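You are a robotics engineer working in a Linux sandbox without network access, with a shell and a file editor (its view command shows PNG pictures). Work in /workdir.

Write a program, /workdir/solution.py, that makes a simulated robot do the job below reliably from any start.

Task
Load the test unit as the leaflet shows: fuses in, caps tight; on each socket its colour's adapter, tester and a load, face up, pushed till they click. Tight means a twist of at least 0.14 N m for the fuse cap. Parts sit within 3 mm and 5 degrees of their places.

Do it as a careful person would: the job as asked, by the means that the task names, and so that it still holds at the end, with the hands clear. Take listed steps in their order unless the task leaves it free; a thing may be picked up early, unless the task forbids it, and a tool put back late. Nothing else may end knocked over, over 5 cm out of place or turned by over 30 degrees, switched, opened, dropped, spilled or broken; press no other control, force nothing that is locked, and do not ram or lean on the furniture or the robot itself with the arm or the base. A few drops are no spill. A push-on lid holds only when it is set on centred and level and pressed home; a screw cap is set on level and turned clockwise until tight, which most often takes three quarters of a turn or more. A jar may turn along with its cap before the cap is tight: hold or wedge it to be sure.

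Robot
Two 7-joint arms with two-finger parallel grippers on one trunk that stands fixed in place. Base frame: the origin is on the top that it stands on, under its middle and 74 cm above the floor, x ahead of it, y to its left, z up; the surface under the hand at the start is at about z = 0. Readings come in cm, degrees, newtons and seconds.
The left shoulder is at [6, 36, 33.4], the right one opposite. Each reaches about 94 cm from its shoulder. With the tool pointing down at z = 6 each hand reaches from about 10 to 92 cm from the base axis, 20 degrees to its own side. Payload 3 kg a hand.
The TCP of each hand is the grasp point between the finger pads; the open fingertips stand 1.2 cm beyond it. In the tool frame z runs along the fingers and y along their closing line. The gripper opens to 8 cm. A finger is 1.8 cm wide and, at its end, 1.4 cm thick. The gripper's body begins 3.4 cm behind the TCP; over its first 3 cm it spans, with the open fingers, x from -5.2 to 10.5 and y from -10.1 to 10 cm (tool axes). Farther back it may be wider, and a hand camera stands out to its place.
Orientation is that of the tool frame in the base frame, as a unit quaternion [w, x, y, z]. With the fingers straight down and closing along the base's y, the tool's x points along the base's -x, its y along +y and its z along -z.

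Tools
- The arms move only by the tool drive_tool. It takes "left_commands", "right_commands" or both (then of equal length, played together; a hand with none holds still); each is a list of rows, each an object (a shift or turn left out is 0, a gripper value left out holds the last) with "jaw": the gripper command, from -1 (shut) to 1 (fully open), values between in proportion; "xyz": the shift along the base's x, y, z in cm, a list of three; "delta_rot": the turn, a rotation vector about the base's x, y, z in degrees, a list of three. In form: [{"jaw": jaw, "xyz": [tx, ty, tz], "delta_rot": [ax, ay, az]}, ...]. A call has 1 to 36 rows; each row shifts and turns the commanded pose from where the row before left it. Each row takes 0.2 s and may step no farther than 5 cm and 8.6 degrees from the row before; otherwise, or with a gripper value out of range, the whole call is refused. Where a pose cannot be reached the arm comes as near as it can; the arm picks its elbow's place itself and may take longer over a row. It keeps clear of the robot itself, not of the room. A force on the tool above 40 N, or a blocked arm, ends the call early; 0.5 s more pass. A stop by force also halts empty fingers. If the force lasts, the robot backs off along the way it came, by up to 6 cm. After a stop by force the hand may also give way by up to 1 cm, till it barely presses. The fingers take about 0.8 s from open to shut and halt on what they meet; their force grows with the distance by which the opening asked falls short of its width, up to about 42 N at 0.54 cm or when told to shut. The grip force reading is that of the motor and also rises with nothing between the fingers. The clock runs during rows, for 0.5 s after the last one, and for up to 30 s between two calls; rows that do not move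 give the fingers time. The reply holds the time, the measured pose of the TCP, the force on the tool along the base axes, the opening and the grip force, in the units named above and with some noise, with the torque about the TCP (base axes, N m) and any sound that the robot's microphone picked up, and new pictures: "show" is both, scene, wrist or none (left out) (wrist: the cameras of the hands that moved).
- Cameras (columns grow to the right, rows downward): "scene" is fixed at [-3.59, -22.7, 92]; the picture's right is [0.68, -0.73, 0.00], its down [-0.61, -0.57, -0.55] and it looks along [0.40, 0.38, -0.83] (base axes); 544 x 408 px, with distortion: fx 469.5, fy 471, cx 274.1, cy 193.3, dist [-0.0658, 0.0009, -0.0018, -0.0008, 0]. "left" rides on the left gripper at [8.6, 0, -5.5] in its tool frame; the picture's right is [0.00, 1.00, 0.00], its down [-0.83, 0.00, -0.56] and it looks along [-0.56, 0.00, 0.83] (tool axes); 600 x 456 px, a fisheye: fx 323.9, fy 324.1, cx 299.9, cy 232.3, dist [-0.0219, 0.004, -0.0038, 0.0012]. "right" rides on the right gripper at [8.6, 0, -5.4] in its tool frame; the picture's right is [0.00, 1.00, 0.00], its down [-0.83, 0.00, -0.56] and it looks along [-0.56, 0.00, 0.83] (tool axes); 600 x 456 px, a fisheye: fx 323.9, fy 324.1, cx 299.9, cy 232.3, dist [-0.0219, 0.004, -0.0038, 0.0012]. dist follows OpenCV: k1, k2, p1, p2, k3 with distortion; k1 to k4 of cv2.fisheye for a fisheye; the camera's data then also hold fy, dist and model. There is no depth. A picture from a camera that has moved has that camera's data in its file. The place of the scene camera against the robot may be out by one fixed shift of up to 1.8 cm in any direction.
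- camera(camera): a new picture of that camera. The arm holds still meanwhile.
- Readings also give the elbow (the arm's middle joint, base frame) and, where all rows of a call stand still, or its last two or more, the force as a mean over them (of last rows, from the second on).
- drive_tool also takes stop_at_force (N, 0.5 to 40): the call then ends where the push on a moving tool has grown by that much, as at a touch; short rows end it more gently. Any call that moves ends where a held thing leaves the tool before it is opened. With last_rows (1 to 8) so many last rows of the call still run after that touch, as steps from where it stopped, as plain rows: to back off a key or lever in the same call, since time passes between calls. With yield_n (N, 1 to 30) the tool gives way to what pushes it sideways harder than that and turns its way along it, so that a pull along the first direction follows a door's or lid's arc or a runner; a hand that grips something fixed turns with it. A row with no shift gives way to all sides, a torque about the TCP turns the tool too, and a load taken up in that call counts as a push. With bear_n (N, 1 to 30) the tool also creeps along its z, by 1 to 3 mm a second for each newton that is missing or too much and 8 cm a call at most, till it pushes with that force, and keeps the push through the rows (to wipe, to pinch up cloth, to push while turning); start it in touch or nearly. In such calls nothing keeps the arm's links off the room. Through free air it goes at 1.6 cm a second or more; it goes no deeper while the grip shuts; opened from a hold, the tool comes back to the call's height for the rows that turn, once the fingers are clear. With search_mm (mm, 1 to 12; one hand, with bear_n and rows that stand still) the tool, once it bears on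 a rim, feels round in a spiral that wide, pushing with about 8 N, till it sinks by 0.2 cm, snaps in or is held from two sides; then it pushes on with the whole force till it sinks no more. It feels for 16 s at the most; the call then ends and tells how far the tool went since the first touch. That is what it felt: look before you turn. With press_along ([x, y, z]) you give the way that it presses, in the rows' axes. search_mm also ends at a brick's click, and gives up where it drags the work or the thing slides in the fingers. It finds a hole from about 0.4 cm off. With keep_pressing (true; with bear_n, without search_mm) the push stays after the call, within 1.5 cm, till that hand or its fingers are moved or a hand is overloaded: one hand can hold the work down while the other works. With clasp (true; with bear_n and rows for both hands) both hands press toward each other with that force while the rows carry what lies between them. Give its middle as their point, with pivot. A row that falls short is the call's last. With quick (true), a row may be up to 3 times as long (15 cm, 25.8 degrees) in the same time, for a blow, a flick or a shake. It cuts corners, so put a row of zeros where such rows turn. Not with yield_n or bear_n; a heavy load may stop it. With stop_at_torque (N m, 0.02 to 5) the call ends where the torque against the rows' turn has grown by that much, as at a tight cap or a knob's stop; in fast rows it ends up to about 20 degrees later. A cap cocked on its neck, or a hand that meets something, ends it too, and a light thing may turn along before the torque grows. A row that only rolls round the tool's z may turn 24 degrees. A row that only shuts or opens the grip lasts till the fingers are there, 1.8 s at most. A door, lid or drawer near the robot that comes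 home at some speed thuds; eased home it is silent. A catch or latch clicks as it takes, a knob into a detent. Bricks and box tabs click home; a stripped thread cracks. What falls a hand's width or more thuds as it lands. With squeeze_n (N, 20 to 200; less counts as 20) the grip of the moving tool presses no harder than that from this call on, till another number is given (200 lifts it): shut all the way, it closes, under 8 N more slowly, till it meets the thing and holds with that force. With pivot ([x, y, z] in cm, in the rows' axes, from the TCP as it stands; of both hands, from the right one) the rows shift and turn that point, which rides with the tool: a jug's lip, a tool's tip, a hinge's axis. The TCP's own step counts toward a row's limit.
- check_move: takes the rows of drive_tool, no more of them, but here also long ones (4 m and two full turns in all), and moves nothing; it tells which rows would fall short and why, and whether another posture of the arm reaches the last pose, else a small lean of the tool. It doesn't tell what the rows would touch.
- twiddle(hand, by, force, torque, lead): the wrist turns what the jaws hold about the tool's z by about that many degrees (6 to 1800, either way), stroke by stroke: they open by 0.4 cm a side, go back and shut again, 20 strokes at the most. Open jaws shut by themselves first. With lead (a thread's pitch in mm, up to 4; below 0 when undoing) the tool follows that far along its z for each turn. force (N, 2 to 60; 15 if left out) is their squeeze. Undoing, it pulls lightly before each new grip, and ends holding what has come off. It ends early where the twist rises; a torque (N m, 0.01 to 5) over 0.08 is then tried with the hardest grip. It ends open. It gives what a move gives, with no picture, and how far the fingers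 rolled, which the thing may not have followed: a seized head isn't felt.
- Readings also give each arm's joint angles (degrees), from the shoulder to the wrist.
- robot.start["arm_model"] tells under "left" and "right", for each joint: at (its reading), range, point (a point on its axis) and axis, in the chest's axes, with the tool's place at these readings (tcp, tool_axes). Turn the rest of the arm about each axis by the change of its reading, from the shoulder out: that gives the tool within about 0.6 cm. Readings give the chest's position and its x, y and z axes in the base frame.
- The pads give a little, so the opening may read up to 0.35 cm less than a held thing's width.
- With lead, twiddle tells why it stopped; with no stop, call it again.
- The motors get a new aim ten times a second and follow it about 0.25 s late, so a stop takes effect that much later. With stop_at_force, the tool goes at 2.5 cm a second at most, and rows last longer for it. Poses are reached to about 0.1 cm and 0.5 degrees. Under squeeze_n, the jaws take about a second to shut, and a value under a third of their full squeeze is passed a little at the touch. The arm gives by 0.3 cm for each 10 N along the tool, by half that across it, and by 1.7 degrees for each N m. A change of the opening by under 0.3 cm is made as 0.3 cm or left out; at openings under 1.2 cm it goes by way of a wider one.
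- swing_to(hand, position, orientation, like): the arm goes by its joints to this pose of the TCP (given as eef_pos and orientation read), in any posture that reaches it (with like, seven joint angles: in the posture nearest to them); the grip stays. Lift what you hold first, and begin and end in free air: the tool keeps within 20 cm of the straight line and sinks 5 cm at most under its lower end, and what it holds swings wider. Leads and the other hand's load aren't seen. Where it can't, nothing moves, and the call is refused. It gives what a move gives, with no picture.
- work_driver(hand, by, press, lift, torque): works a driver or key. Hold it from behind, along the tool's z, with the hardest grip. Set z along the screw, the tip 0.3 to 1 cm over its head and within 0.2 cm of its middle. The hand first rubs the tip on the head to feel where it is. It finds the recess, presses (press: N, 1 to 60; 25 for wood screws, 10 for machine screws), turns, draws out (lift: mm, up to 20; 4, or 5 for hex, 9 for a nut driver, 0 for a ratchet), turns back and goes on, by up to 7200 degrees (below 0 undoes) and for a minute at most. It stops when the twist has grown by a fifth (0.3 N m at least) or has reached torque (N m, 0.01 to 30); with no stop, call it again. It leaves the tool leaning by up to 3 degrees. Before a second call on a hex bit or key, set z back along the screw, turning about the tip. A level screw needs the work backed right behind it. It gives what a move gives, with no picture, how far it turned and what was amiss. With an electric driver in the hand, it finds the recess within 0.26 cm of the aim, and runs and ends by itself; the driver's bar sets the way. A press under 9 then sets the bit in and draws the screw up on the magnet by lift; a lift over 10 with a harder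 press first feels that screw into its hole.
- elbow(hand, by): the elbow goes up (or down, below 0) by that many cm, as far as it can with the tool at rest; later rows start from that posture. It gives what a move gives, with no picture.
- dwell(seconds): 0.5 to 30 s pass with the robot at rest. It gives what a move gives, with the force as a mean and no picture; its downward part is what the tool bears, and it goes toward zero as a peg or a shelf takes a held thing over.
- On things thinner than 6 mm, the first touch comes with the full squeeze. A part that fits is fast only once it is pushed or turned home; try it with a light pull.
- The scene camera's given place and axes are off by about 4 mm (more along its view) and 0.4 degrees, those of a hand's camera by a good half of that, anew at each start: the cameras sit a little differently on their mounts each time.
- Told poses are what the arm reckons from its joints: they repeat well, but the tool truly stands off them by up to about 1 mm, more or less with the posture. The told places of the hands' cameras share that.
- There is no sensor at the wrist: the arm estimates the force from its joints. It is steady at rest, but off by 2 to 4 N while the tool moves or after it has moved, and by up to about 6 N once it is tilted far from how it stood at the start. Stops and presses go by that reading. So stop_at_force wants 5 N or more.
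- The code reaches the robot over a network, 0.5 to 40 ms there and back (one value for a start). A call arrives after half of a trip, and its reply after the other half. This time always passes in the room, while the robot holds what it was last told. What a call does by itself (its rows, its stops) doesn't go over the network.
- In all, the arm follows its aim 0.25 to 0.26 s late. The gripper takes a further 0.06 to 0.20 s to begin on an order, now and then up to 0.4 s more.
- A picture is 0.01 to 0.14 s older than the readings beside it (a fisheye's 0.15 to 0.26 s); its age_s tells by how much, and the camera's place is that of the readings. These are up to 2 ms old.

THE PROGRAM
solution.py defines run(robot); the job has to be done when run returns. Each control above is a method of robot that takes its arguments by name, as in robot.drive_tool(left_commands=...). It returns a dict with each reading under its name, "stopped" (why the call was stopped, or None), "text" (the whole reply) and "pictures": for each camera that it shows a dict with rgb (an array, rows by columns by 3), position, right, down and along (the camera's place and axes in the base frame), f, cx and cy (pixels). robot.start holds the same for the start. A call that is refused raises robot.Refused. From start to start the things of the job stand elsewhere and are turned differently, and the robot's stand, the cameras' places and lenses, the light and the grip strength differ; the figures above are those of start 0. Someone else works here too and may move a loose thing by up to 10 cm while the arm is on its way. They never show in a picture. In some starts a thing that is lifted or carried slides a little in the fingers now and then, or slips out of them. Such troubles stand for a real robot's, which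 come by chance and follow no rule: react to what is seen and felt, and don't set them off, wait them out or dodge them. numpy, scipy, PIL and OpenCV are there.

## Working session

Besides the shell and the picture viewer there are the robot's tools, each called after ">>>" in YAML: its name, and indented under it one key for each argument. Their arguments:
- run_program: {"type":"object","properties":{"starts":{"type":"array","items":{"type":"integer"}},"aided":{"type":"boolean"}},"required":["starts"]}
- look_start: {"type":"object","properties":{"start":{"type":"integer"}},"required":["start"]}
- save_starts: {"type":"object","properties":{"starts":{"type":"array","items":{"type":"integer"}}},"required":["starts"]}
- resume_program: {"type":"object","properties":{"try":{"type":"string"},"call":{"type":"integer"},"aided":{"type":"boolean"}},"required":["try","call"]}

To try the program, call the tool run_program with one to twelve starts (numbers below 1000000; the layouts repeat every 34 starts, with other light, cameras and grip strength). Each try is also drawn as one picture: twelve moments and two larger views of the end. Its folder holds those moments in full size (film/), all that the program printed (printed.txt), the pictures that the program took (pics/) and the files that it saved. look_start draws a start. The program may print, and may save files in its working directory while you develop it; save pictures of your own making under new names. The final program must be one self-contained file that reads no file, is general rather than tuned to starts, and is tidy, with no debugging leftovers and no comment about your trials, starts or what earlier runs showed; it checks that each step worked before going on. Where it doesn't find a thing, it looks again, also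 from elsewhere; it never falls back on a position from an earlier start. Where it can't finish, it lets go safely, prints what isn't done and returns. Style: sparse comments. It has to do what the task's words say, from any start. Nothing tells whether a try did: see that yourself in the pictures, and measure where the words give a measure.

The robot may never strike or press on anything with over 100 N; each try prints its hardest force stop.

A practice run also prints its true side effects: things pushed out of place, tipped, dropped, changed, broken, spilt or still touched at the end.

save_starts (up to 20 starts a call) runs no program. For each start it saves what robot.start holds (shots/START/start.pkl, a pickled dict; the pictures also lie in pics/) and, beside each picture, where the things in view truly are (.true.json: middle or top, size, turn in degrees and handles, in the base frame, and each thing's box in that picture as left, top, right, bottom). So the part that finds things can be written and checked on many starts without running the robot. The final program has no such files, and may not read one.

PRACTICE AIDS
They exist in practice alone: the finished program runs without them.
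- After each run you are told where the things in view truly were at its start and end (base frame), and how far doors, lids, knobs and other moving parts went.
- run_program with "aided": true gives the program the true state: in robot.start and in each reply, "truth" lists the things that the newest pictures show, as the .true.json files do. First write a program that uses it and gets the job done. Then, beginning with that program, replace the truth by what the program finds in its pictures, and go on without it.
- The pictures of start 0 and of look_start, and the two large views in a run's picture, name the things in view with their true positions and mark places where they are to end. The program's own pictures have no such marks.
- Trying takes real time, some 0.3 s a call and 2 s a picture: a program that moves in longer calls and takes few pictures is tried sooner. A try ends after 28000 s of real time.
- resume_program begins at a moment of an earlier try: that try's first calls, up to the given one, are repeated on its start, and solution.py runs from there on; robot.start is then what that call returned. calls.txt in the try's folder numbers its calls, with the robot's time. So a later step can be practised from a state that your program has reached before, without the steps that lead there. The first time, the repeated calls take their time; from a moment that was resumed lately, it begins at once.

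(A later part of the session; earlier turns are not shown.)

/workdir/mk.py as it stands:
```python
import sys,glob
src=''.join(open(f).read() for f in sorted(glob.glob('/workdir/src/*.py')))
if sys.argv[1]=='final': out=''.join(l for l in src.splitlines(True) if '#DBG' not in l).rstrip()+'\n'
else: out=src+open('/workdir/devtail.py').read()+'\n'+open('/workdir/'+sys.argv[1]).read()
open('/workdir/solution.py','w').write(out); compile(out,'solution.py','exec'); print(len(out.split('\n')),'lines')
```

```bash
cd /workdir && cat src/p_job.py
```

```text
# Camera places in the unit's frame, with the hand's yaw and pitch.
SURVEY = [(-5, -30, 32, 30, 20), (-22, -28, 32, 15, 24), (-22, -9, 32, 0, 24), (-5, -14, 27, 65, 12),
          (-5, -6, 32, 0, 20), (-5, 14, 27, -65, 12), (-22, 9, 32, 0, 24), (-22, 28, 32, -15, 24),
          (-5, 30, 32, -30, 20)]
NEAR_SURVEY = [(-26, y, 27, -y, 48) for y in (28, 14, 0, -14, -28)]
LOW_SURVEY = [(x, y, 24, 0, 15) for x in (-18, -3) for y in (-34, -17, 0, 17, 34)]
SURVEY_SHIFTS = ((0, 0, 0), (2, 5, 1), (-3, -5, 1))
RESTS_ON = {"cap": "fuse", "tester": "adapter", "load": "tester"}
SAG = {"adapter": 0.07, "tester": 0.14, "load": 0.2}
CAP_TRAVEL = 0.47
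TRIES = 5
# Where a plug feels for its port, sideways and up from where the port was seen.
PROBES = [(0, 0)] + [(radius * math.sin(math.radians(angle)), radius * math.cos(math.radians(angle)))
                     for radius, first in ((0.14, 0), (0.25, 30), (0.29, 0)) for angle in range(first, 360, 60)]


class Job:
    def __init__(self, robot):
        self.robot, self.arms = robot, [Arm(robot, side) for side in ("left", "right")]
        self.arm = self.room = self.plan = self.held = self.hold = self.as_taken = None
        self.surveys, self.stale, self.gripping, self.doubted, self.done = 0, False, False, [], set()

    def check_grip(self):
        if self.held and ("left the tool" in (self.arm.reply["stopped"] or "") or self.arm.read("grip_width") < 0.5):
            lost, self.held, self.stale = self.held, None, True
            note("LOST", lost, self.room.unit.local(self.arm.frame.origin))  #DBG
            raise Failed(f"the {lost} slipped out")

    def check(self, stopped):
        """Whether a touch that was asked for ended the move. Any other stop is a failure."""
        self.check_grip()
        if stopped and "asked" not in stopped:
            raise Failed(f"the arm stopped: {stopped[:60]}")
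        return bool(stopped)

    def go(self, *poses, **options):
        return self.check(self.arm.move(*poses, **options))

    def travel(self, goal, **options):
        """Goes over all that stands on the table to a pose, and tells whether the arm got there."""
        points = hand_points(8.0 if options.get("opening") == 8 else 5.0)[::2]
        if self.held:
            points = np.vstack([points, Frame.tool(self.hold).local(self.held.points)])
        self.check(self.arm.unwind())
        for _ in range(3):
            way = self.plan.route(goal, points) if self.plan else self.arm.arc(self.arm.pose, goal)
            stopped = self.arm.move(*way, **options)
            self.check(None if stopped == "out of reach" else stopped)
            self.check(self.arm.unwind())
            if not stopped:
                return True
        return False

    def get_above(self, pose, **options):
        """Goes to where the hand comes down from, and tells whether it can go on to the pose."""
        if self.travel(hover(pose), **options) and self.arm.can_follow(descent(pose)[1:]):
            return True
        note("unreachable", pose)  #DBG
        self.plan.avoid.append(pose)
        return False

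    def come_down(self, pose, grasp, force):
        stopped = self.arm.move(pose, stop_at_force=force, rest=1)
        self.check_grip()
        if stopped and np.linalg.norm(self.arm.frame.origin - pose[:3]) > 0.3:
            self.plan.avoid.append(grasp)
            self.stale |= stopped != "out of reach"
            raise Failed("something is in the hand's way")

    def rise(self):
        if self.arm.pose[2] < CARRY - 1:
            self.go(*descent(self.arm.pose)[1::-1])

    def shut(self, squeeze):
        self.gripping = True
        self.check(self.arm.send([{"jaw": -1}], squeeze_n=squeeze))
        return self.arm.read("grip_width")

    def let_go(self, by=1.0):
        self.held, self.gripping = None, False
        self.check(self.arm.send([{"jaw": min(8, self.arm.read("grip_width") + by) / 4 - 1}]))

    def glimpse_unit(self):
        views = [View(picture) for picture in self.robot.start["pictures"].values()]
        for bearing in (40, 15, -10, 60):
            score, unit = max((find_unit([view]) for view in views), key=lambda found: found[0])
            note("unit", score, unit and unit.origin)  #DBG
            if score > 0.35:
                return unit
            for arm in self.arms:
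                arm.stand_by(bearing, 20)
            views = [View(self.robot.camera(camera="scene")["pictures"]["scene"])] + [arm.look() for arm in self.arms]
        raise Failed("the test unit was not found")

    def locate(self):
        """Takes the arm that is nearest to the unit, parks the other and measures the unit and the camera."""
        unit, support = self.glimpse_unit(), 0
        self.arm, idle = sorted(self.arms, key=lambda arm: np.linalg.norm(arm.shoulder - unit.origin))
        idle.stand_by(35)
        self.arm.stand_by()
        while support < 0.5 - 0.03 * self.surveys:
            if self.surveys > len(SURVEY_SHIFTS):
                raise Failed("the test unit could not be measured")
            views = self.look_round(unit, SURVEY)
            unit = find_unit(views)[1] or unit
            found, mount, support = calibrate(views, unit)
            note("cal", found.origin, found.yaw, support)  #DBG
        for view in views:
            view.camera = view.told @ mount
        self.arm.mount, self.room = mount, Room(found, self.arms)
        self.plan = Planner(self.arm, self.room)
        self.take_stock(views)

    def look_from(self, poses):
        return [self.arm.look() for pose in poses
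                if self.arm.reaches(pose) and (not self.room or self.room.is_clear(pose))
                and self.travel(pose, opening=8, rest=1)]

    def look_round(self, unit, places):
        poses, shift = [], SURVEY_SHIFTS[self.surveys % len(SURVEY_SHIFTS)]
        self.surveys += 1
        for *place, yaw, pitch in places:
            angles = unit.yaw + yaw, pitch, 0
            poses.append(np.r_[unit(np.add(place, shift)) - Frame.tool((0, 0, 0, *angles))(CAMERA_IN_TOOL), angles])
        views = self.look_from(poses)
        if len(views) < 3 and places is SURVEY:
            raise Failed("the table could not be looked over")
        return views

    def take_stock(self, views=()):
        """Finds the parts that are not fitted yet; where some are missing, it looks from more places."""
        room = self.room
        for places in ([] if views else SURVEY, NEAR_SURVEY, LOW_SURVEY):
            views = [*views, *self.look_round(room.unit, places)]
            wanted = collections.Counter(
                (kind, COLOURS[channel] if kind in ("adapter", "tester") else None)
                for kind in KINDS for channel in range(4) if (kind, channel) not in room.fitted)
            corners = room.unit.origin[:2] + ((-46, -48), (22, 48))
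            found = [part for sort in wanted for part in find_parts(views, *sort, *corners)]
            room.loose = []
            for part in sorted(found, key=lambda part: -part.score):
                if part.score > 0.52 and wanted[part.kind, part.colour] and room.has_place_for(part):
                    wanted[part.kind, part.colour] -= 1
                    room.loose.append(part.settled(room.unit.yaw))
            room.map_clutter(views)
            self.stale = False
            note("stock", len(room.loose), dict(+wanted), min(part.score for part in room.loose or [Part("cap", None, None)]))  #DBG
            if not wanted.total():
                return

    def look_closer(self, part):
        x, y, _ = part.middle - self.arm.shoulder
        poses = [np.r_[part.middle, math.degrees(math.atan2(y, x)) + yaw, pitch, 0]
                 for pitch, yaw in ((45, -30), (45, 30), (10, 30), (10, -30))]
        views = self.look_from([raised(hover(pose), 1) for pose in poses])
        if views:
            self.measure(part, views, (0.5, 0.5, 0.1, 4))

    def measure(self, part, views, spread):
        """Corrects the place of a loose part, and tells whether it was seen there."""
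        frame, support = fit_flat(part.shape, views, part.frame, spread, (12, 7, 4, 3, 2))
        note("low", len(views), support, part.frame.local(frame.origin), frame.yaw - part.frame.yaw)  #DBG
        if support > 0.42:
            part.frame = frame if part.nose else Frame(frame.origin, part.frame.axes)
        return support > 0.42

    def pick(self, part, home):
        """Takes a loose part, and tells whether it can be fitted as it is held."""
        if not self.plan.grip(part, home, 10):
            self.look_closer(part)
        for _ in range(10):
            grip = self.plan.grip(part, home, 45)
            if not grip:
                raise Failed(f"no room to take the {part}")
            pose = tool_at(part.frame, grip.hold)
            note("pick", part, self.room.unit.local(part.middle)[:2], grip.cost, grip.hold, grip.opening, grip.direct)  #DBG
            if self.get_above(pose, opening=grip.opening):
                break
        else:
            raise Failed(f"the {part} is out of reach")
        self.come_down(above(pose, LOOK_HEIGHT), pose, 12)
        seen = self.measure(part, [self.arm.look()], (0.3, 0.3, 0.07, 3))
        if not seen and all(np.linalg.norm(part.middle - place) > 0.7 for place in self.doubted):
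            self.doubted.append(part.middle)
            self.stale = True
            raise Failed(f"the {part} is not where it was")
        pose = tool_at(part.frame, grip.hold)
        self.go(above(pose, LOOK_HEIGHT - 0.3))
        self.come_down(pose, pose, 9)
        square = self.take(part, grip.hold, grip.opening)
        self.room.loose.remove(part)
        self.as_taken = self.arm.look() if part.nose and grip.direct and home else None
        self.rise()
        return grip.direct and square

    def take(self, part, hold, opening):
        """Shuts the fingers on a part, and tells whether they hold it square across."""
        frame = part.frame if part.nose else Frame.flat(*part.frame.origin, self.arm.pose[3])
        x, _, z = frame.local(self.arm.frame.origin) - (0.09 * (part.kind == "fuse"), 0, 0)  # glass seems nearer
        width, least = self.shut(200 if part.nose else 30), 2 * part.size[1][1]
        note("shut", width, x, z)  #DBG
        if not least - 0.35 < width < opening - 0.2:
            self.stale = True
            self.let_go(opening - width)
            raise Failed(f"the {part} was missed")
        self.held, self.hold = part, np.array([x, 0, z, 90 * round(hold[3] / 90) if part.nose else 0, hold[4], 0])
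        return width < least + 0.25

    def put_down(self, home):
        """Stands the held part on a free place, from where it can be taken for its home."""
        part, opening = self.held, round(min(8, self.arm.read("grip_width") + 1.2), 1)
        for _ in range(6):
            spot = self.plan.spot(part, self.hold, opening, home)
            if spot and self.get_above(tool_at(spot, self.hold), rest=1):
                break
        else:
            raise Failed(f"no free place for the {part}")
        pose = tool_at(spot, self.hold)
        note("put", part, self.room.unit.local(spot.origin)[:2], spot.yaw)  #DBG
        self.go(above(pose, LOOK_HEIGHT), raised(pose, 1.2))
        self.go(raised(pose, -0.1), step=0.2, stop_at_force=6)
        self.let_go(1.2)
        part.frame = spot
        self.room.loose.append(part)
        self.rise()

    def has_slid(self, view):
        """Whether the held plug lies elsewhere in the hand's picture than when it was taken."""
        if not self.as_taken:
            return False
        body = view.tool(Frame.tool(self.hold).local(skin(*self.held.size, 0.8)))
        mask = cv2.fillConvexPoly(np.zeros_like(view.free), cv2.convexHull(np.int32(view.pixel(body))), 1)
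        mask = cv2.erode(mask & (view.free == 2), np.ones((7, 7)))[30:-30, 30:-30]
        now, before = (np.dstack([cv2.Sobel(np.log(one.rgb + 25).sum(2), -1, *order) for order in ((1, 0), (0, 1))])
                       for one in (view, self.as_taken))
        now, before = (slope / np.sqrt((slope ** 2).sum(2, keepdims=True) + 1) for slope in (now, before))
        match = cv2.matchTemplate(now, before[30:-30, 30:-30] * mask[..., None], cv2.TM_CCORR)
        shift = np.subtract(np.unravel_index(match.argmax(), match.shape), 30)
        note("hand", shift, match.max() / ((before[30:-30, 30:-30] ** 2).sum(2) * mask).sum())  #DBG
        return np.hypot(*shift) > 3.2

    def sight(self, kind, channel, mark, pitch):
        """Looks down at a point of a channel. Returns the view and the part's home as this view shows it."""
        unit, height = self.room.unit, 12.5 if KINDS[kind].nose else 16
        x, _, z = Frame.tool((0, 0, height, 0, pitch, 0))(CAMERA_IN_TOOL)
        x = min(5.5, mark - x - (z - 5) * math.tan(math.radians(27 - pitch)))
        if not self.travel(tool_at(unit, (x, CHANNEL_Y[channel], height, 0, pitch, 0)), rest=1):
            raise Failed("the channel is out of reach")
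        view, near = self.arm.look(), range(max(0, channel - 1), min(4, channel + 2))
        seen, support = fit_flat(unit_shape(near), [view], unit, (0.15, 0.15, 0.1, 0.3), (8, 4, 3, 2))
        shift = unit.inverse() @ self.plan.home(kind, channel)
        note("sight", support, (unit @ shift).local((seen @ shift).origin), seen.yaw - unit.yaw)  #DBG
        return view, (seen if support > 0.4 else unit) @ shift

    def aim(self, part, channel):
        """Looks at the held part's home from close by. Returns the view and where the part has to go in."""
        below = self.room.fitted.get((RESTS_ON.get(part.kind), channel)) if part.nose else None
        mark = self.room.unit.local(below.middle)[0] if below else 2 if part.nose else 4.2
        view, part.frame = self.sight(part.kind, channel, mark, self.hold[4])
        if below:
            port = Frame((below.size[0][0], 0, 0))
            seen, support = fit_flat(below.shape, [view], part.frame @ port.inverse(), (0.15, 0.1, 0.04, 1), (8, 4, 3, 2))
            note("below", support, part.frame.local((seen @ port).origin), seen.yaw - part.frame.yaw)  #DBG
            if support > 0.4:
                return view, seen @ port
        return view, part.frame

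    def approach(self, pose):
        self.go(raised(pose, self.arm.pose[2] - pose[2]), raised(pose, 2.5))
        self.come_down(pose, pose, 10)

    def lower_in(self, part, home):
        """Stands the held fuse in its holder or the cap on it, and tells whether it went in."""
        depth, end, rim = (2.3, 0.55, 1.2) if part.kind == "fuse" else (1.8, -0.15, 0.45)
        goal = tool_at(home, self.hold)
        self.approach(raised(goal, depth + 0.6))
        self.go(raised(goal, depth + 0.3), rest=1)
        self.feel(raised(goal, end), 7)
        note("at", part, home.local(self.arm.frame.origin) - self.hold[:3])  #DBG
        if self.arm.frame.origin[2] > goal[2] + rim:
            self.bear(6, (0, 0, -1), search_mm=4)
            note("search", home.local(self.arm.frame.origin) - self.hold[:3], self.arm.reply.get("heard"))  #DBG
        return self.arm.frame.origin[2] < goal[2] + rim

    def plug_in(self, part, home):
        """Feels for the port and pushes the held plug home. Where it doesn't click, it is drawn out again."""
        mouth, clicks = home @ Frame((-part.nose, 0, -0.03 if part.kind == "load" else 0.06)), self.arm.clicks

        def at(*place):
            return tool_at(mouth @ Frame(place), self.hold)

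        def place():
            return mouth.local(self.arm.frame.origin) - self.hold[:3]

        self.approach(at(-0.6, 0, 0))
        for probe in PROBES:
            self.go(at(-0.3, *probe), rest=1)
            self.feel(at(0.8, *probe), 9)
            note("probe", part, probe, place(), self.arm.reply.get("heard"))  #DBG
            if place()[0] > 0.28:
                break
        else:
            self.go(at(-0.6, 0, 0))
            return False
        for force in (25, 30):
            self.bear(force, home.axes[:, 0])
            note("at", part, place() - (part.nose, 0, 0), self.arm.reply.get("heard"))  #DBG
            if self.arm.clicks > clicks:
                self.straighten(part)
                return True
        self.feel(at(-0.6, *place()[1:]), 12)
        note("pull", place())  #DBG
        return place()[0] > 0.28

    def straighten(self, part):
        """Plugs have play and stay as they are left, so the held one is brought back into line with the socket."""
        x = part.frame.local(self.arm.frame.origin)[0] - self.hold[0]
        self.go(tool_at(part.frame @ Frame((x, 0, SAG[part.kind])), self.hold), rest=1)

    def feel(self, pose, force):
        """Goes slowly toward a pose until the force is met."""
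        self.arm.move(pose, step=0.2, stop_at_force=force)
        self.check_grip()

    def bear(self, force, way, **options):
        self.arm.send([{}] * (1 if options else 8), bear_n=force, press_along=np.array(way).tolist(), **options)
        self.check_grip()

    def bring(self, part, channel):
        """Sets a part in. One that is not held as it has to be is put down and taken anew."""
        home = self.plan.home(part.kind, channel)
        for other in self.plan.blockers(part, home):
            self.pick(other, None)
            self.put_down(None)
        for _ in range(4):
            if self.pick(part, home):
                view, port = self.aim(part, channel)
                if not self.has_slid(view) and (self.plug_in if part.nose else self.lower_in)(part, port):
                    self.room.fitted[part.kind, channel] = part
                    return self.let_go()
                self.rise()
            self.put_down(home)
        raise Failed(f"the {part} does not go in")

    def screw(self, home):
        """Turns the cap clockwise, stroke by stroke, until it holds against several strokes running."""
        middle, twists = tool_at(home, (0, 0, 2.25, 0, 0, 0)), collections.deque([0] * 4, 4)
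        self.go(middle)
        for stroke in range(40):
            self.go(middle + (0, 0, 0, 38, 0, 0), spin=20)
            self.shut(40)
            end = middle - (0, 0, 0, 34 - 10 * (stroke % 3), 0, 0)  # the twist varies over the knurls
            self.check(self.arm.send(self.arm.rows([end], spin=13) + [{"delta_rot": [0, 0, -by]} for by in (3, 2, 1)]))
            twist = self.arm.read("moment")[2]
            self.let_go()
            twists.append(twist - self.arm.read("moment")[2])
            trace.append("%.2f" % twists[-1])  #DBG
            if np.mean(twists) > 0.17:
                note("screw", " ".join(trace)); trace.clear()  #DBG
                return self.go(middle, spin=20)
        note("screw", " ".join(trace)); trace.clear()  #DBG
        raise Failed("the cap does not get tight")

    def inspect(self, part, channel):
        """Whether a part that was set in is seen to be all the way home. If it is gone, it counts as loose again."""
        self.rise()
        mark = self.room.unit.local(self.plan.home(part.kind, channel)(part.centre))[0]
        view, home = self.sight(part.kind, channel, mark, np.clip(self.arm.pose[4], 0, 25))
        if part.kind == "fuse":
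            end, panel = (view.sample(view.rgb, view.pixel(home(np.insert(circle(radius), 2, z, 1)))).mean()
                          for radius, z in ((0.25, 3.8), (1.8, 1.65)))
            there = seated = end > 1.3 * panel
            note("seen", end, panel)  #DBG
        else:
            home = home @ Frame((0, 0, 0 if part.nose else -CAP_TRAVEL))
            spread = (0.4, 0.1, 0.05, 1) if part.nose else (0.03, 0.05, 0.4, 1)
            part.frame, support = fit_flat(part.shape, [view], home, spread, (10, 6, 4, 3, 2))
            x, _, z = home.local(part.frame.origin)
            there, seated = support > 0.35, x > -0.48 if part.nose else z < 0.17
            note("seen", support, home.local(part.frame.origin))  #DBG
        if not there:
            del self.room.fitted[part.kind, channel]
            self.stale = True
            raise Failed(f"the {part} is not in its place")
        return seated

    def take_again(self, part, frame):
        """Brings the open fingers down round a part that is set in."""
        hold, opening = np.array([*part.grip, 0, 0, 0]), 2 * part.size[1][1] + 1.2
        pose = tool_at(frame, hold)
        if not self.get_above(pose, opening=opening):
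            raise Failed(f"the {part} is out of reach")
        self.come_down(above(pose, LOOK_HEIGHT), pose, 12)
        self.come_down(pose, pose, 9)
        return hold, opening

    def secure(self, part, channel, in_hand):
        """Screws a cap tight, and makes sure that a part is home."""
        home = part.frame if in_hand else self.plan.home(part.kind, channel)
        if part.kind == "cap":
            if not in_hand:
                self.inspect(part, channel)
                self.take_again(part, home)
            self.screw(home)
        if self.inspect(part, channel):
            return
        if part.nose:
            self.take(part, *self.take_again(part, part.frame))
            self.held = None
            self.bear(28, home.axes[:, 0])
            self.let_go()
        if not self.inspect(part, channel):
            raise Failed(f"the {part} is not all the way home")

    def choose(self, kind, channels):
        """The part and the channel that are easiest to do next."""
        pairs = [(len(self.plan.blockers(part, self.plan.home(kind, channel))), channel, part)
                 for channel in channels for part in self.room.loose
                 if part.kind == kind and part.colour in (None, COLOURS[channel])]
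        if not pairs:
            self.stale = True
            raise Failed(f"no {kind} was found")
        pairs.sort(key=lambda pair: pair[:2])
        best, limit = pairs[0], 5
        for pair in pairs:
            grip = self.plan.grip(pair[2], self.plan.home(kind, pair[1]), limit - 3 * pair[0])
            if grip:
                best, limit = pair, grip.cost + 3 * pair[0] - 0.5
        return best[2], best[1]

    def fit_all(self, kind):
        fitted = self.room.fitted
        tries = {channel: 0 for channel in range(4) if kind not in RESTS_ON or (RESTS_ON[kind], channel) in self.done}
        while tries:
            channels = [channel for channel in tries if (kind, channel) in fitted]
            channels = channels or [channel for channel in tries if tries[channel] == min(tries.values())]
            channel = channels[0]
            try:
                self.recover()
                new = (kind, channel) not in fitted
                if new:
                    part, channel = self.choose(kind, channels)
                    self.bring(part, channel)
                self.secure(fitted[kind, channel], channel, new)
                self.done.add((kind, channel))
                del tries[channel]
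            except (Failed, self.robot.Refused) as why:
                print(f"{COLOURS[channel]} channel, {kind}: {why}")
                tries[channel] += 1
                if tries[channel] == TRIES:
                    del tries[channel]

    def recover(self):
        """Gets the hand up and empty, and the list of loose parts up to date."""
        if self.gripping and not self.held:
            self.let_go()
        self.rise()
        if self.held:
            self.put_down(None)
        if self.stale:
            self.take_stock()

    def finish(self):
        """Leaves the hand empty and clear of the work."""
        for _ in range(3 if self.room else 0):
            try:
                self.stale = False
                self.recover()
                if self.travel(tool_at(self.room.unit, (-5, 0, 30, 0, 0, 0))):
                    return
            except (Failed, self.robot.Refused) as why:
                print("Clearing the hand:", why)


def run(robot):
    job = Job(robot)
    try:
        job.locate()
        for kind in KINDS:
            job.fit_all(kind)
    except (Failed, robot.Refused) as why:
        print("Stopped:", why)
    job.finish()
    left = [f"{kind} of the {COLOURS[channel]} channel" for kind in KINDS for channel in range(4)
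            if (kind, channel) not in job.done]
    print("Not done: " + ", ".join(left) if left else "The test unit is loaded.")
```

```bash
cd /workdir && cat devtail.py; ls runs; cat ed.py; cat lg.py; cat t41.py; cat t30.py
```

```text
import pickle as _pk, time as _tm
np.set_printoptions(precision=2, suppress=True, linewidth=220)
class Recorder:
    def __init__(s, robot):
        s.r = robot; s.start = robot.start; s.Refused = robot.Refused; s.f = open('rec.pkl', 'wb'); s.n = 0; s.last = robot.start; s.t0 = _tm.time()
        s.put('start', {}, robot.start)
    def put(s, name, k, reply):
        d = dict(reply)
        if d.get('pictures'):
            d['pictures'] = {c: dict(p, rgb=cv2.imencode('.png', p['rgb'], [cv2.IMWRITE_PNG_COMPRESSION, 1])[1]) for c, p in d['pictures'].items()}
        _pk.dump((name, k, d), s.f); s.f.flush()
    def __getattr__(s, name):
        def call(**k):
            s.n += 1
            try: reply = getattr(s.r, name)(**k)
            except s.r.Refused as e:
                s.put(name, k, {'refused': str(e)}); note('REFUSED', name, e); raise
            s.put(name, k, reply)
            if 'time' in reply: s.last = reply
            odd = [l[:220] for l in reply.get('text', '').split('\n') if 'out of reach' in l or (l.startswith('stopped') and 'asked' not in l) or (l.startswith('heard') and 'snap' not in l)]
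            if odd and name != 'check_move': note('ODD', odd)
            return reply
        return call

trace=[]; REC=[None]; LOG=open('log.txt','w') if __name__!='built' else None
def _f(a):
    if isinstance(a,(float,np.floating)): return '%.2f'%a
    if isinstance(a,(list,tuple)) and any(isinstance(x,str) for x in a): return ' / '.join(map(str,a))
    if isinstance(a,(np.ndarray,list,tuple)): return '['+' '.join(('%.2f'%x).rstrip('0').rstrip('.') for x in np.ravel(a))+']'
    return str(a)
def note(*a):
    r=REC[0]; LOG.write('%d %.0f '%(r.n,r.last.get('time',0))+' '.join(map(_f,a))+'\n'); LOG.flush()
_print=print
def print(*a):
    _print(*a); note('PRINT',*a)
_run=run
def run(robot):
    REC[0]=Recorder(robot); t0=_tm.process_time()
    try: main(REC[0])
    except Exception as e:
        import traceback; print('CRASH',repr(e),' < '.join('%s:%d'%(f.name,f.lineno) for f in traceback.extract_tb(e.__traceback__)[::-1]))
    finally: print('end t=%s cpu=%.0f calls=%d'%(REC[0].last.get('time'),_tm.process_time()-t0,REC[0].n))
002_start1
004_start0
005_start0
006_start0
007_start0
008_start0
009_start0
010_start0
011_start0
012_start0
013_start0
014_start0
015_start0
016_start0
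017_start0
018_start0
019_start0
020_start0
021_start0
022_start0
023_start0
024_start24
024_start8
025_start1
025_start10
025_start11
025_start12
025_start13
025_start2
025_start3
025_start4
025_start5
025_start6
025_start7
025_start9
026_start0
026_start14
026_start15
026_start16
026_start17
026_start18
026_start19
026_start20
026_start21
026_start22
027_start23
027_start25
027_start26
027_start27
027_start28
027_start29
027_start30
027_start31
027_start32
027_start33
028_start0
028_start11
029_start0
029_start1
029_start11
029_start2
029_start3
029_start5
030_start0
030_start1
030_start10
030_start11
030_start2
030_start3
030_start4
030_start5
030_start6
030_start7
030_start8
030_start9
031_start2
032_start9
033_start9
034_start12
034_start9
035_start12
036_start13
036_start14
036_start15
036_start16
036_start17
036_start18
036_start19
036_start20
036_start21
036_start22
036_start24
036_start9
037_start15
038_start1
038_start2
def sub(f,a,b,n=1):
    s=open(f).read(); assert s.count(a)>=1,(f,a); assert n!=1 or s.count(a)==1,(f,a,s.count(a)); open(f,'w').write(s.replace(a,b))
def cut(f,a,b,new):
    s=open(f).read(); i=s.index(a); j=s.index(b,i); open(f,'w').write(s[:i]+new+s[j:])
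H='src/a_head.py'; B='src/b_view.py'; C='src/c_shape.py'; D='src/d_parts.py'; E='src/e_room.py'; A='src/m_arm.py'; P='src/n_plan.py'; J='src/p_job.py'
import sys,re
# lg.py run from to [regex]
r=sys.argv[1]; a,b=int(sys.argv[2]),int(sys.argv[3]); pat=sys.argv[4] if len(sys.argv)>4 else '.'
for l in open('/workdir/runs/%s/log.txt'%r):
    n=int(l.split()[0])
    if a<=n<=b and re.search(pat,l): print(l.rstrip()[:230])
from t30 import *
class Rb: pass
def replay(run,calls,first=None):
    "room as take_stock would make it from the given camera calls"
    R=[]
    for i,r in enumerate(raw(run)):
        if i==0: rb=Rb(); rb.start=r[2]
        if r[0]=='camera' and r[1]['camera']!='scene': R.append(i)
        if i>max(calls): break
    V=list(views(run,R[:9]).values())
    u=find_unit(V)[1]; u,m,sup=calibrate(V,u)
    arms=sorted((Arm(rb,s) for s in('left','right')),key=lambda a:np.linalg.norm(a.shoulder-u.origin))
    W=list(views(run,[i for i in R if calls[0]<=i<=calls[1]]).values())
    for v in W: v.camera=v.told@m
    return arms,u,m,W
if __name__=='__main__':
    arms,u,m,W=replay('034_start9',(21,38))
    room=Room(u,arms); corners=u.origin[:2]+((-42,-45),(22,45))
    for p in find_parts(W,'fuse',None,*corners)[:6]: print(p.score,p.middle,u.local(p.middle))
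    room.loose=[p.settled(0) for k in('fuse','cap') for p in find_parts(W,k,None,*corners)[:4]]
    room.map_clutter(W); pl=Planner(arms[0],room)
    for p in room.loose[:4]:
        g=pl.grip(p,None); print(p.middle,g)
    h=np.zeros(room.field.shape[:2])
    for l,z in enumerate(room.zs): h[room.field[:,:,l]<0]=z
    im=cv2.applyColorMap(np.uint8(np.clip(h*20,0,255)),cv2.COLORMAP_JET)[::-1,::-1]
    o=ortho(W,room.low[:2],room.low[:2]+np.array(h.shape)*.35-.01,1.5,.35)
    cv2.imwrite('v/a.png',cv2.resize(np.hstack([im,o]),None,fx=2,fy=2))
from t27 import *
import re
def views(run,calls):
    out={}; last=None
    for i,(n,k,d) in enumerate(raw(run)):
        if 'time' in d: last=d
        if i in calls:
            h=k['camera']; p=d['pictures'][h]; p['rgb']=cv2.imdecode(p['rgb'],1); w,x,y,z=last[h+'_orientation']
            v=View(p,last[h+'_grip_width']); v.tool=Frame(last[h+'_eef_pos'],Rotation.from_quat([x,y,z,w]).as_matrix()); v.truth=last.get('truth'); out[i]=v
    return out
if __name__=='__main__':
    ims=[]
    for run,calls in (('030_start7',(665,685,724,771)),('030_start11',(646,)),('030_start6',(705,762,800))):
        for i,v in views(run,calls).items():
            im=np.uint8(255*np.clip(v.rgb/230,0,1)**.8)[200:456,170:430,::-1]
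            im=cv2.resize(cv2.rotate(im,cv2.ROTATE_180),None,fx=1.5,fy=1.5,interpolation=cv2.INTER_CUBIC); cv2.putText(im,'%s %d'%(run[9:],i),(5,15),0,.5,(255,0,255)); ims.append(im)
    cv2.imwrite('v/a.png',np.vstack([np.hstack(ims[:4]),np.hstack(ims[4:])]))
```

```bash
cd /workdir && cat full.py; python3 mk.py final && grep -n "note(\|trace" solution.py; awk 'length>120' solution.py; python3 -m pyflakes solution.py 2>&1 | head
```

```text
main=_run
1425 lines
                score = 0.6 * score + 0.4 * shows_glass(near, frame) + 0.1 * plan_view(near, "glint", frame([[0, 0, 3.8]]))[0]
        clear = ndimage.map_coordinates(self.fixed, self.cells(middle), order=1, mode="nearest")[0] > -1.5 * (not part.nose)
        return clear and all(other.distance(middle * (1, 1, 0) + (0, 0, other.middle[2]))[0] > 0.3 for other in self.parts)
            seen, support = fit_flat(below.shape, [view], part.frame @ port.inverse(), (0.15, 0.1, 0.04, 1), (8, 4, 3, 2))
python3.13: No module named pyflakes
```

>>> run_program:
  starts: [23,25]

```text
start 23: the program ran to its end; ended at 1528 s after 1042 calls; force stops 1, the hardest at 40 N; side effects: none; picture: runs/039_start23/film.png
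truly, at the start (base frame, cm): cartridge fuse middle [46.2, 54.1, 1.9], turned 105.0 degrees; cartridge fuse middle [29.6, 19.8, 1.9], turned 173.0 degrees; cartridge fuse middle [13.8, 20.9, 1.9], turned -116.0 degrees; cartridge fuse middle [44.5, 36.2, 1.9], turned 75.0 degrees; power adapter middle [37.9, 39.4, 1.6], turned -93.0 degrees; usb tester middle [21.0, -8.6, 0.8], turned -88.0 degrees; load resistor middle [14.4, 7.8, 1.0], turned -72.0 degrees; fuse cap middle [38.2, 23.2, 1.4], turned 122.0 degrees; power adapter middle [27.8, 40.6, 1.6], turned -98.0 degrees; usb tester middle [28.3, 11.4, 0.8], turned -54.0 degrees; load resistor middle [35.9, -10.3, 1.0], turned -63.0 degrees; fuse cap middle [42.6, 14.7, 1.4], turned 63.0 degrees; power adapter middle [37.8, 45.6, 1.6], turned -88.0 degrees; usb tester middle [32.0, -3.8, 0.8], turned -83.0 degrees; load resistor middle [43.0, -1.3, 1.0], turned -104.0 degrees; fuse cap middle [35.8, 14.2, 1.4], turned -134.0 degrees
truly, at the end (base frame, cm): power adapter middle [43.3, 31.3, 3.2], turned -90.0 degrees; usb tester middle [37.7, 31.3, 3.1], turned -90.0 degrees; load resistor middle [32.8, 31.3, 3.1], turned -90.0 degrees; fuse cap middle [49.7, 31.3, 7.2], turned 124.0 degrees; power adapter middle [43.3, 23.8, 3.2], turned -90.0 degrees; usb tester middle [37.7, 23.8, 3.1], turned -90.0 degrees; load resistor middle [40.1, -12.7, 1.4], turned -46.0 degrees; fuse cap middle [49.7, 8.8, 7.2], turned 65.0 degrees; power adapter middle [43.3, 16.3, 3.2], turned -90.0 degrees; usb tester middle [37.7, 16.3, 3.1], turned -90.0 degrees; load resistor middle [32.8, 23.8, 3.0], turned -90.0 degrees; fuse cap middle [49.7, 16.3, 7.2], turned -134.0 degrees; power adapter middle [43.3, 8.8, 3.2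], turned -90.0 degrees; usb tester middle [37.7, 8.8, 3.1], turned -90.0 degrees; load resistor middle [32.8, 16.3, 3.1], turned -90.0 degrees; fuse cap middle [49.7, 23.8, 7.2], turned 33.0 degrees
yellow channel, load: the load slipped out
blue channel, load: the load slipped out
blue channel, load: no load was found
blue channel, load: no load was found
blue channel, load: the load was missed
blue channel, load: no load was found
Not done: load of the blue channel

start 25: the program ran to its end; ended at 1221 s after 858 calls; force stops 0; side effects: none; picture: runs/039_start25/film.png
truly, at the start (base frame, cm): cartridge fuse middle [31.3, 6.8, 1.9], turned 130.0 degrees; cartridge fuse middle [15.4, -3.8, 1.9], turned -157.0 degrees; cartridge fuse middle [41.3, 17.5, 1.9], turned 43.0 degrees; cartridge fuse middle [38.3, 20.5, 1.9], turned -4.0 degrees; power adapter middle [37.1, 39.3, 1.6], turned -84.0 degrees; usb tester middle [23.2, -10.8, 0.8], turned -109.0 degrees; load resistor middle [22.0, -4.0, 1.0], turned -85.0 degrees; fuse cap middle [42.8, 30.0, 1.4], turned 92.0 degrees; power adapter middle [28.6, 40.0, 1.6], turned -94.0 degrees; usb tester middle [27.1, 14.7, 0.8], turned -115.0 degrees; load resistor middle [35.4, -11.8, 1.0], turned -87.0 degrees; fuse cap middle [13.5, 11.5, 1.4], turned 118.0 degrees; power adapter middle [38.5, 46.4, 1.6], turned -83.0 degrees; usb tester middle [26.8, 2.3, 0.8], turned -100.0 degrees; load resistor middle [44.0, 0.4, 1.0], turned -82.0 degrees; fuse cap middle [57.0, 48.2, 1.4], turned -22.0 degrees
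truly, at the end (base frame, cm): power adapter middle [43.3, 31.3, 3.2], turned -90.0 degrees; usb tester middle [37.7, 31.3, 3.2], turned -90.0 degrees; load resistor middle [32.8, 16.3, 3.1], turned -90.0 degrees; fuse cap middle [49.7, 16.3, 7.2], turned 92.0 degrees; power adapter middle [43.3, 23.8, 3.2], turned -90.0 degrees; usb tester middle [37.7, 23.8, 3.1], turned -90.0 degrees; load resistor middle [32.8, 23.8, 3.1], turned -90.0 degrees; fuse cap middle [49.7, 23.8, 7.2], turned 148.0 degrees; power adapter middle [43.3, 16.3, 3.2], turned -90.0 degrees; usb tester middle [37.7, 16.3, 3.1], turned -90.0 degrees; load resistor middle [32.8, 8.8, 3.1], turned -90.0 degrees; fuse cap middle [49.7, 31.3, 7.2], turned 42.0 degrees; power adapter middle [43.3, 8.8, 3.2], turned -90.0 degrees; usb tester middle [37.7, 8.8, 3.2], turned -90.0 degrees; load resistor middle [32.8, 31.3, 3.2], turned -90.0 degrees; fuse cap middle [49.7, 8.8, 7.2], turned -12.0 degrees
yellow channel, tester: the yellow tester is not where it was
yellow channel, load: the load slipped out
The test unit is loaded.
```

View /workdir/runs/039_start23/film.png

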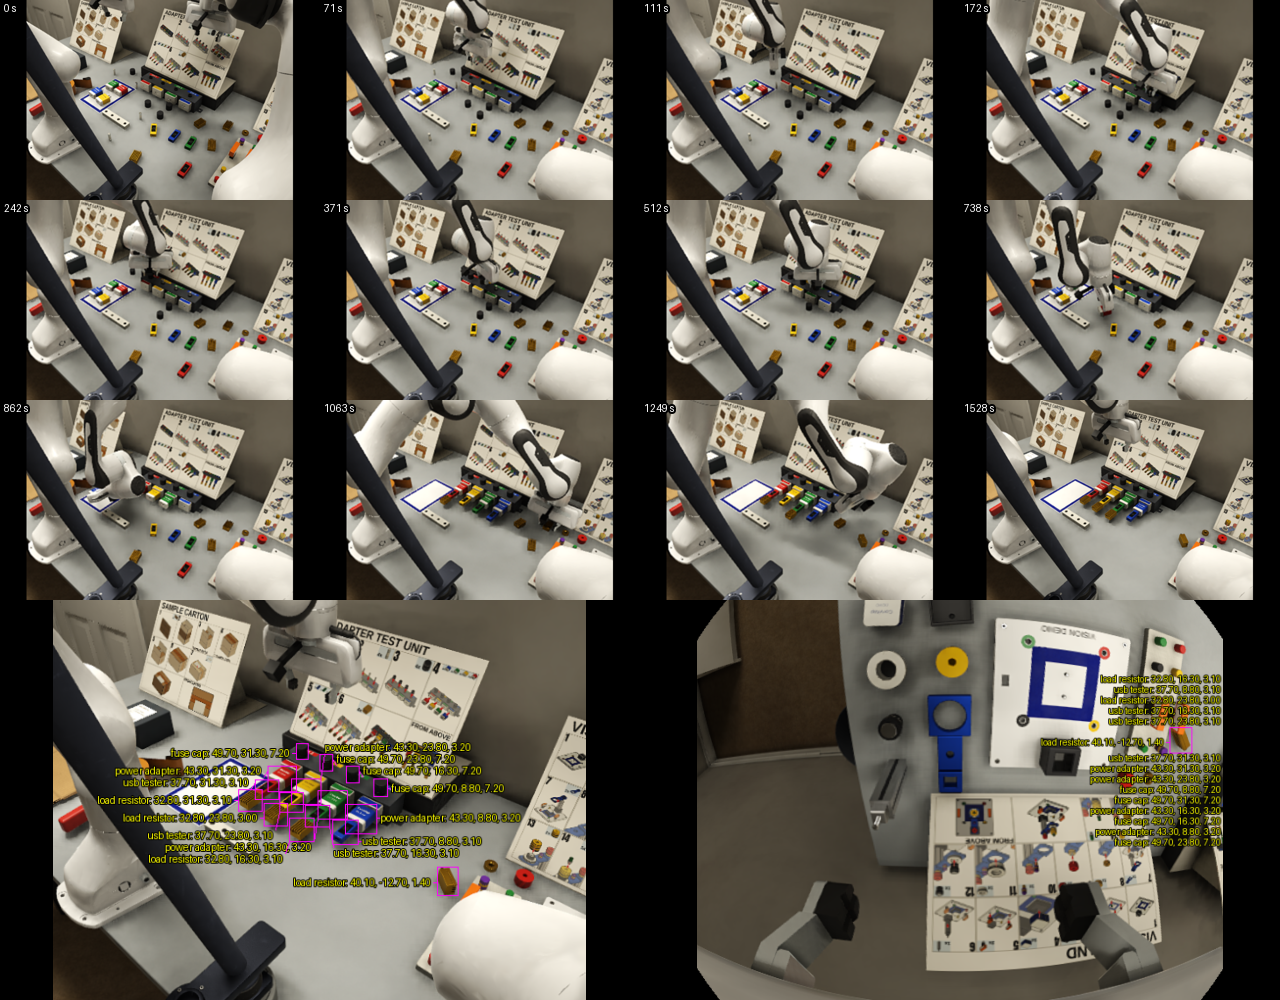

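```bash
cd /workdir && sed -i '/print(truth()\[:2\])/d' e6.py && python3 mk.py e6.py; for r in runs/03[0-9]_*; do grep -H "LOST" $r/log.txt 2>/dev/null; done
```

```text
1515 lines
runs/030_start0/log.txt:563 794 LOST blue adapter [-13.22 -0.01 12.98]
runs/030_start0/log.txt:667 940 LOST load [-13.95 -9.61 13.03]
runs/030_start4/log.txt:611 857 LOST load [-13.74 -9.91 13.01]
runs/030_start6/log.txt:544 775 LOST blue adapter [-16.04 27.82 12.94]
runs/036_start19/log.txt:859 1202 LOST load [-9.07 -29.01 12.98]
runs/036_start24/log.txt:568 782 LOST blue adapter [-16.25 27.01 13]
runs/036_start24/log.txt:699 965 LOST load [-11.55 -10.46 12.96]
```

>>> run_program:
  starts: [1,2,3,5]
  aided: true

```text
start 1: the program ran to its end; ended at 452 s after 269 calls; force stops 0; side effects: none; picture: runs/040_start1/film.png
truly, at the start (base frame, cm): cartridge fuse middle [19.3, -6.0, 1.9], turned 4.0 degrees; cartridge fuse middle [26.6, 29.5, 1.9], turned -10.0 degrees; cartridge fuse middle [14.8, 7.6, 1.9], turned 1.0 degrees; cartridge fuse middle [39.1, 56.0, 1.9], turned 98.0 degrees; power adapter middle [37.8, 38.7, 1.6], turned -90.0 degrees; usb tester middle [25.7, -11.3, 0.8], turned -110.0 degrees; load resistor middle [25.1, 7.6, 1.0], turned -74.0 degrees; fuse cap middle [14.3, -1.5, 1.4], turned -132.0 degrees; power adapter middle [27.9, 40.8, 1.6], turned -89.0 degrees; usb tester middle [24.9, -3.3, 0.8], turned -120.0 degrees; load resistor middle [35.8, -12.3, 1.0], turned -111.0 degrees; fuse cap middle [14.5, 16.6, 1.4], turned -166.0 degrees; power adapter middle [38.6, 46.8, 1.6], turned -87.0 degrees; usb tester middle [36.1, -3.7, 0.8], turned -72.0 degrees; load resistor middle [38.7, 9.2, 1.0], turned -120.0 degrees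; fuse cap middle [61.9, 47.8, 1.4], turned -159.0 degrees
truly, at the end (base frame, cm): cartridge fuse middle [19.3, -6.0, 1.9], turned 4.0 degrees; cartridge fuse middle [26.6, 29.5, 1.9], turned -10.0 degrees; cartridge fuse middle [14.8, 7.6, 1.9], turned 1.0 degrees; cartridge fuse middle [39.1, 56.0, 1.9], turned 98.0 degrees; power adapter middle [26.0, 19.2, 1.4], turned -22.0 degrees; usb tester middle [46.8, -16.5, 1.0], turned -147.0 degrees; load resistor middle [23.1, 10.1, 1.0], turned -24.0 degrees; fuse cap middle [14.3, -1.5, 1.4], turned -132.0 degrees; power adapter middle [33.1, -7.6, 2.1], turned -66.0 degrees; usb tester middle [27.0, 2.0, 1.2], turned -9.0 degrees; load resistor middle [29.4, 12.4, 1.0], turned -47.0 degrees; fuse cap middle [14.5, 16.6, 1.4], turned -166.0 degrees; power adapter middle [39.1, 13.4, 1.4], turned 53.0 degrees; usb tester middle [36.2, -3.2, 0.8], turned -75.0 degrees; load resistor middle [38.4, 7.8, 1.0], turned -123.0 degrees; fuse cap middle [61.9, 47.8, 1.4], turned -159.0 degrees
the load is not where it was
something is in the hand's way
end t=451.5 cpu=44 calls=269

start 2: the program ran to its end; ended at 421 s after 262 calls; force stops 0; side effects: none; picture: runs/040_start2/film.png
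truly, at the start (base frame, cm): cartridge fuse middle [40.4, -27.0, 1.9], turned -94.0 degrees; cartridge fuse middle [36.1, -28.8, 1.9], turned -41.0 degrees; cartridge fuse middle [41.5, -10.6, 1.9], turned -27.0 degrees; cartridge fuse middle [30.4, -16.3, 1.9], turned -116.0 degrees; power adapter middle [37.6, 0.4, 1.6], turned -84.0 degrees; usb tester middle [22.6, -43.6, 0.8], turned -117.0 degrees; load resistor middle [23.8, -32.8, 1.0], turned -102.0 degrees; fuse cap middle [14.2, -5.9, 1.4], turned 111.0 degrees; power adapter middle [28.6, 0.0, 1.6], turned -94.0 degrees; usb tester middle [25.7, -38.2, 0.8], turned -91.0 degrees; load resistor middle [33.5, -52.6, 1.0], turned -102.0 degrees; fuse cap middle [38.3, -21.5, 1.4], turned -89.0 degrees; power adapter middle [38.4, 7.0, 1.6], turned -87.0 degrees; usb tester middle [33.3, -43.0, 0.8], turned -89.0 degrees; load resistor middle [48.1, -41.1, 1.0], turned -89.0 degrees; fuse cap middle [32.1, -26.5, 1.4], turned -90.0 degrees
truly, at the end (base frame, cm): cartridge fuse middle [40.4, -27.0, 1.9], turned -94.0 degrees; cartridge fuse middle [36.1, -28.8, 1.9], turned -41.0 degrees; cartridge fuse middle [41.5, -10.6, 1.9], turned -27.0 degrees; cartridge fuse middle [30.4, -16.3, 1.9], turned -116.0 degrees; power adapter middle [33.3, -7.0, 2.2], turned 175.0 degrees; usb tester middle [32.0, -27.8, 0.8], turned 71.0 degrees; load resistor middle [19.8, 0.5, 1.1], turned 55.0 degrees; fuse cap middle [14.2, -5.9, 1.4], turned 111.0 degrees; power adapter middle [31.2, 4.0, 2.7], turned 45.0 degrees; usb tester middle [39.2, -38.5, 1.2], turned 17.0 degrees; load resistor middle [44.6, -45.4, 1.0], turned -103.0 degrees; fuse cap middle [38.3, -21.5, 1.4], turned -89.0 degrees; power adapter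 middle [30.0, -21.1, 1.4], turned -133.0 degrees; usb tester middle [41.9, -42.1, 0.8], turned 84.0 degrees; load resistor middle [52.7, -43.2, 1.0], turned 2.0 degrees; fuse cap middle [32.8, -25.4, 1.4], turned -68.0 degrees
the blue adapter is not where it was
end t=420.7 cpu=64 calls=262

start 3: the program ran to its end; ended at 487 s after 279 calls; force stops 0; side effects: none; picture: runs/040_start3/film.png
truly, at the start (base frame, cm): cartridge fuse middle [40.0, 54.8, 1.9], turned -127.0 degrees; cartridge fuse middle [20.2, 45.8, 1.9], turned -61.0 degrees; cartridge fuse middle [30.5, 15.9, 1.9], turned 92.0 degrees; cartridge fuse middle [34.1, 2.8, 1.9], turned 161.0 degrees; power adapter middle [38.7, 39.5, 1.6], turned -84.0 degrees; usb tester middle [19.5, -7.4, 0.8], turned -74.0 degrees; load resistor middle [16.3, 4.5, 1.0], turned -108.0 degrees; fuse cap middle [35.1, 16.0, 1.4], turned 178.0 degrees; power adapter middle [26.5, 40.3, 1.6], turned -89.0 degrees; usb tester middle [18.9, 10.3, 0.8], turned -82.0 degrees; load resistor middle [33.5, -12.6, 1.0], turned -75.0 degrees; fuse cap middle [37.1, 22.7, 1.4], turned 3.0 degrees; power adapter middle [37.7, 46.7, 1.6], turned -84.0 degrees; usb tester middle [45.9, -3.6, 0.8], turned -97.0 degrees; load resistor middle [42.1, 9.5, 1.0], turned -74.0 degrees; fuse cap middle [37.8, 28.4, 1.4], turned 42.0 degrees
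truly, at the end (base frame, cm): cartridge fuse middle [40.0, 54.8, 1.9], turned -127.0 degrees; cartridge fuse middle [20.2, 45.8, 1.9], turned -61.0 degrees; cartridge fuse middle [28.1, 27.4, 0.5], turned 96.0 degrees; cartridge fuse middle [32.6, 1.6, 0.5], turned 131.0 degrees; power adapter middle [28.3, 0.5, 2.2], turned -66.0 degrees; usb tester middle [45.2, 39.2, 0.9], turned -107.0 degrees; load resistor middle [14.8, 3.8, 1.0], turned -92.0 degrees; fuse cap middle [35.1, 16.0, 1.4], turned 178.0 degrees; power adapter middle [18.8, -18.5, 2.1], turned -167.0 degrees; usb tester middle [7.4, 18.8, 0.8], turned 16.0 degrees; load resistor middle [16.5, -10.9, 1.0], turned -18.0 degrees; fuse cap middle [41.9, 19.7, 1.4], turned 18.0 degrees; power adapter middle [34.0, 26.2, 1.4], turned -141.0 degrees; usb tester middle [38.2, -2.9, 3.2], turned -178.0 degrees; load resistor middle [35.8, -3.3, 1.4], turned 17.0 degrees; fuse cap middle [40.0, 29.4, 1.4], turned 82.0 degrees
the blue tester is not where it was
end t=486.9 cpu=59 calls=279

start 5: the program ran to its end; ended at 444 s after 262 calls; force stops 0; side effects: none; picture: runs/040_start5/film.png
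truly, at the start (base frame, cm): cartridge fuse middle [40.1, 25.6, 1.9], turned -47.0 degrees; cartridge fuse middle [43.0, 10.1, 1.9], turned -94.0 degrees; cartridge fuse middle [35.2, 18.6, 1.9], turned -44.0 degrees; cartridge fuse middle [34.9, 28.0, 1.9], turned -10.0 degrees; power adapter middle [38.5, 40.3, 1.6], turned -82.0 degrees; usb tester middle [27.9, -9.9, 0.8], turned -100.0 degrees; load resistor middle [17.2, 1.0, 1.0], turned -113.0 degrees; fuse cap middle [28.7, 21.6, 1.4], turned 24.0 degrees; power adapter middle [29.4, 40.7, 1.6], turned -90.0 degrees; usb tester middle [20.6, 16.1, 0.8], turned -97.0 degrees; load resistor middle [40.4, -13.3, 1.0], turned -97.0 degrees; fuse cap middle [42.5, 4.7, 1.4], turned -93.0 degrees; power adapter middle [38.4, 47.0, 1.6], turned -87.0 degrees; usb tester middle [29.2, -3.3, 0.8], turned -89.0 degrees; load resistor middle [43.6, -1.7, 1.0], turned -70.0 degrees; fuse cap middle [39.5, 31.5, 1.4], turned -61.0 degrees
truly, at the end (base frame, cm): cartridge fuse middle [40.1, 25.6, 1.9], turned -47.0 degrees; cartridge fuse middle [43.0, 10.1, 1.9], turned -94.0 degrees; cartridge fuse middle [35.2, 18.6, 1.9], turned -44.0 degrees; cartridge fuse middle [34.9, 28.0, 1.9], turned -10.0 degrees; power adapter middle [34.9, 10.1, 1.4], turned -54.0 degrees; usb tester middle [30.7, -15.3, 1.7], turned 151.0 degrees; load resistor middle [16.1, -9.5, 1.0], turned 84.0 degrees; fuse cap middle [24.8, 17.1, 1.4], turned -2.0 degrees; power adapter middle [33.2, 32.0, 1.4], turned 38.0 degrees; usb tester middle [20.5, 16.1, 0.8], turned -97.0 degrees; load resistor middle [21.7, 13.0, 1.4], turned -60.0 degrees; fuse cap middle [42.5, 4.7, 1.4], turned -93.0 degrees; power adapter middle [11.0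, 1.1, 1.4], turned 117.0 degrees; usb tester middle [26.2, 6.3, 0.8], turned 19.0 degrees; load resistor middle [38.5, -13.4, 1.0], turned -53.0 degrees; fuse cap middle [38.2, 26.6, 1.4], turned -82.0 degrees
something is in the hand's way
end t=444.4 cpu=54 calls=262
```

```bash
cd /workdir; ls runs | tail -5; cat t27.py | head -30
```

```text
039_start25
040_start1
040_start2
040_start3
040_start5
from ld import *
import pickle
def raw(run):
    f=open(f'/workdir/runs/{run}/rec.pkl','rb')
    while True:
        try: n,k,d=pickle.load(f)
        except EOFError: return
        yield n,k,d
def yaw(d,h):
    w,x,y,z=d[h+'_orientation']; return Rotation.from_matrix(Rotation.from_quat([x,y,z,w]).as_matrix()@DOWN).as_euler('ZYX',degrees=True)[0]
if __name__=='__main__':
  for run in sys.argv[1:]:
    last=None; line=[]; cur=None; tot=0
    for i,(n,k,d) in enumerate(raw(run)):
        if n=='drive_tool' and 'stop_at_torque' in k:
            h='left' if 'left_commands' in k else 'right'; p=np.array(d[h+'_eef_pos'])
            def cap(d):
                T=[t for t in d.get('truth',[]) if t['name']=='fuse cap' and np.linalg.norm(np.subtract(t['centre'],p)[:2])<1]
                return T[0] if T else None
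            a,b=cap(last),cap(d)
            if cur!=round(p[1]/3): print(' '.join(line),'TOT',tot); line=['%s y%.0f:'%(run,p[1])]; cur=round(p[1]/3); tot=0
            dc=wrap(a['yaw']-b['yaw']) if a and b else np.nan; tot+=dc
            line.append('%.0f/%.0f%s%.2f'%(wrap(yaw(last,h)-yaw(d,h)),dc,'!' if d['stopped'] else ':',d[h+'_moment'][2]-last[h+'_moment'][2]))
            if i<200 and b and len(line)==2: print(b)
        if 'time' in d: last=d
    print(' '.join(line),'TOT',tot)
```

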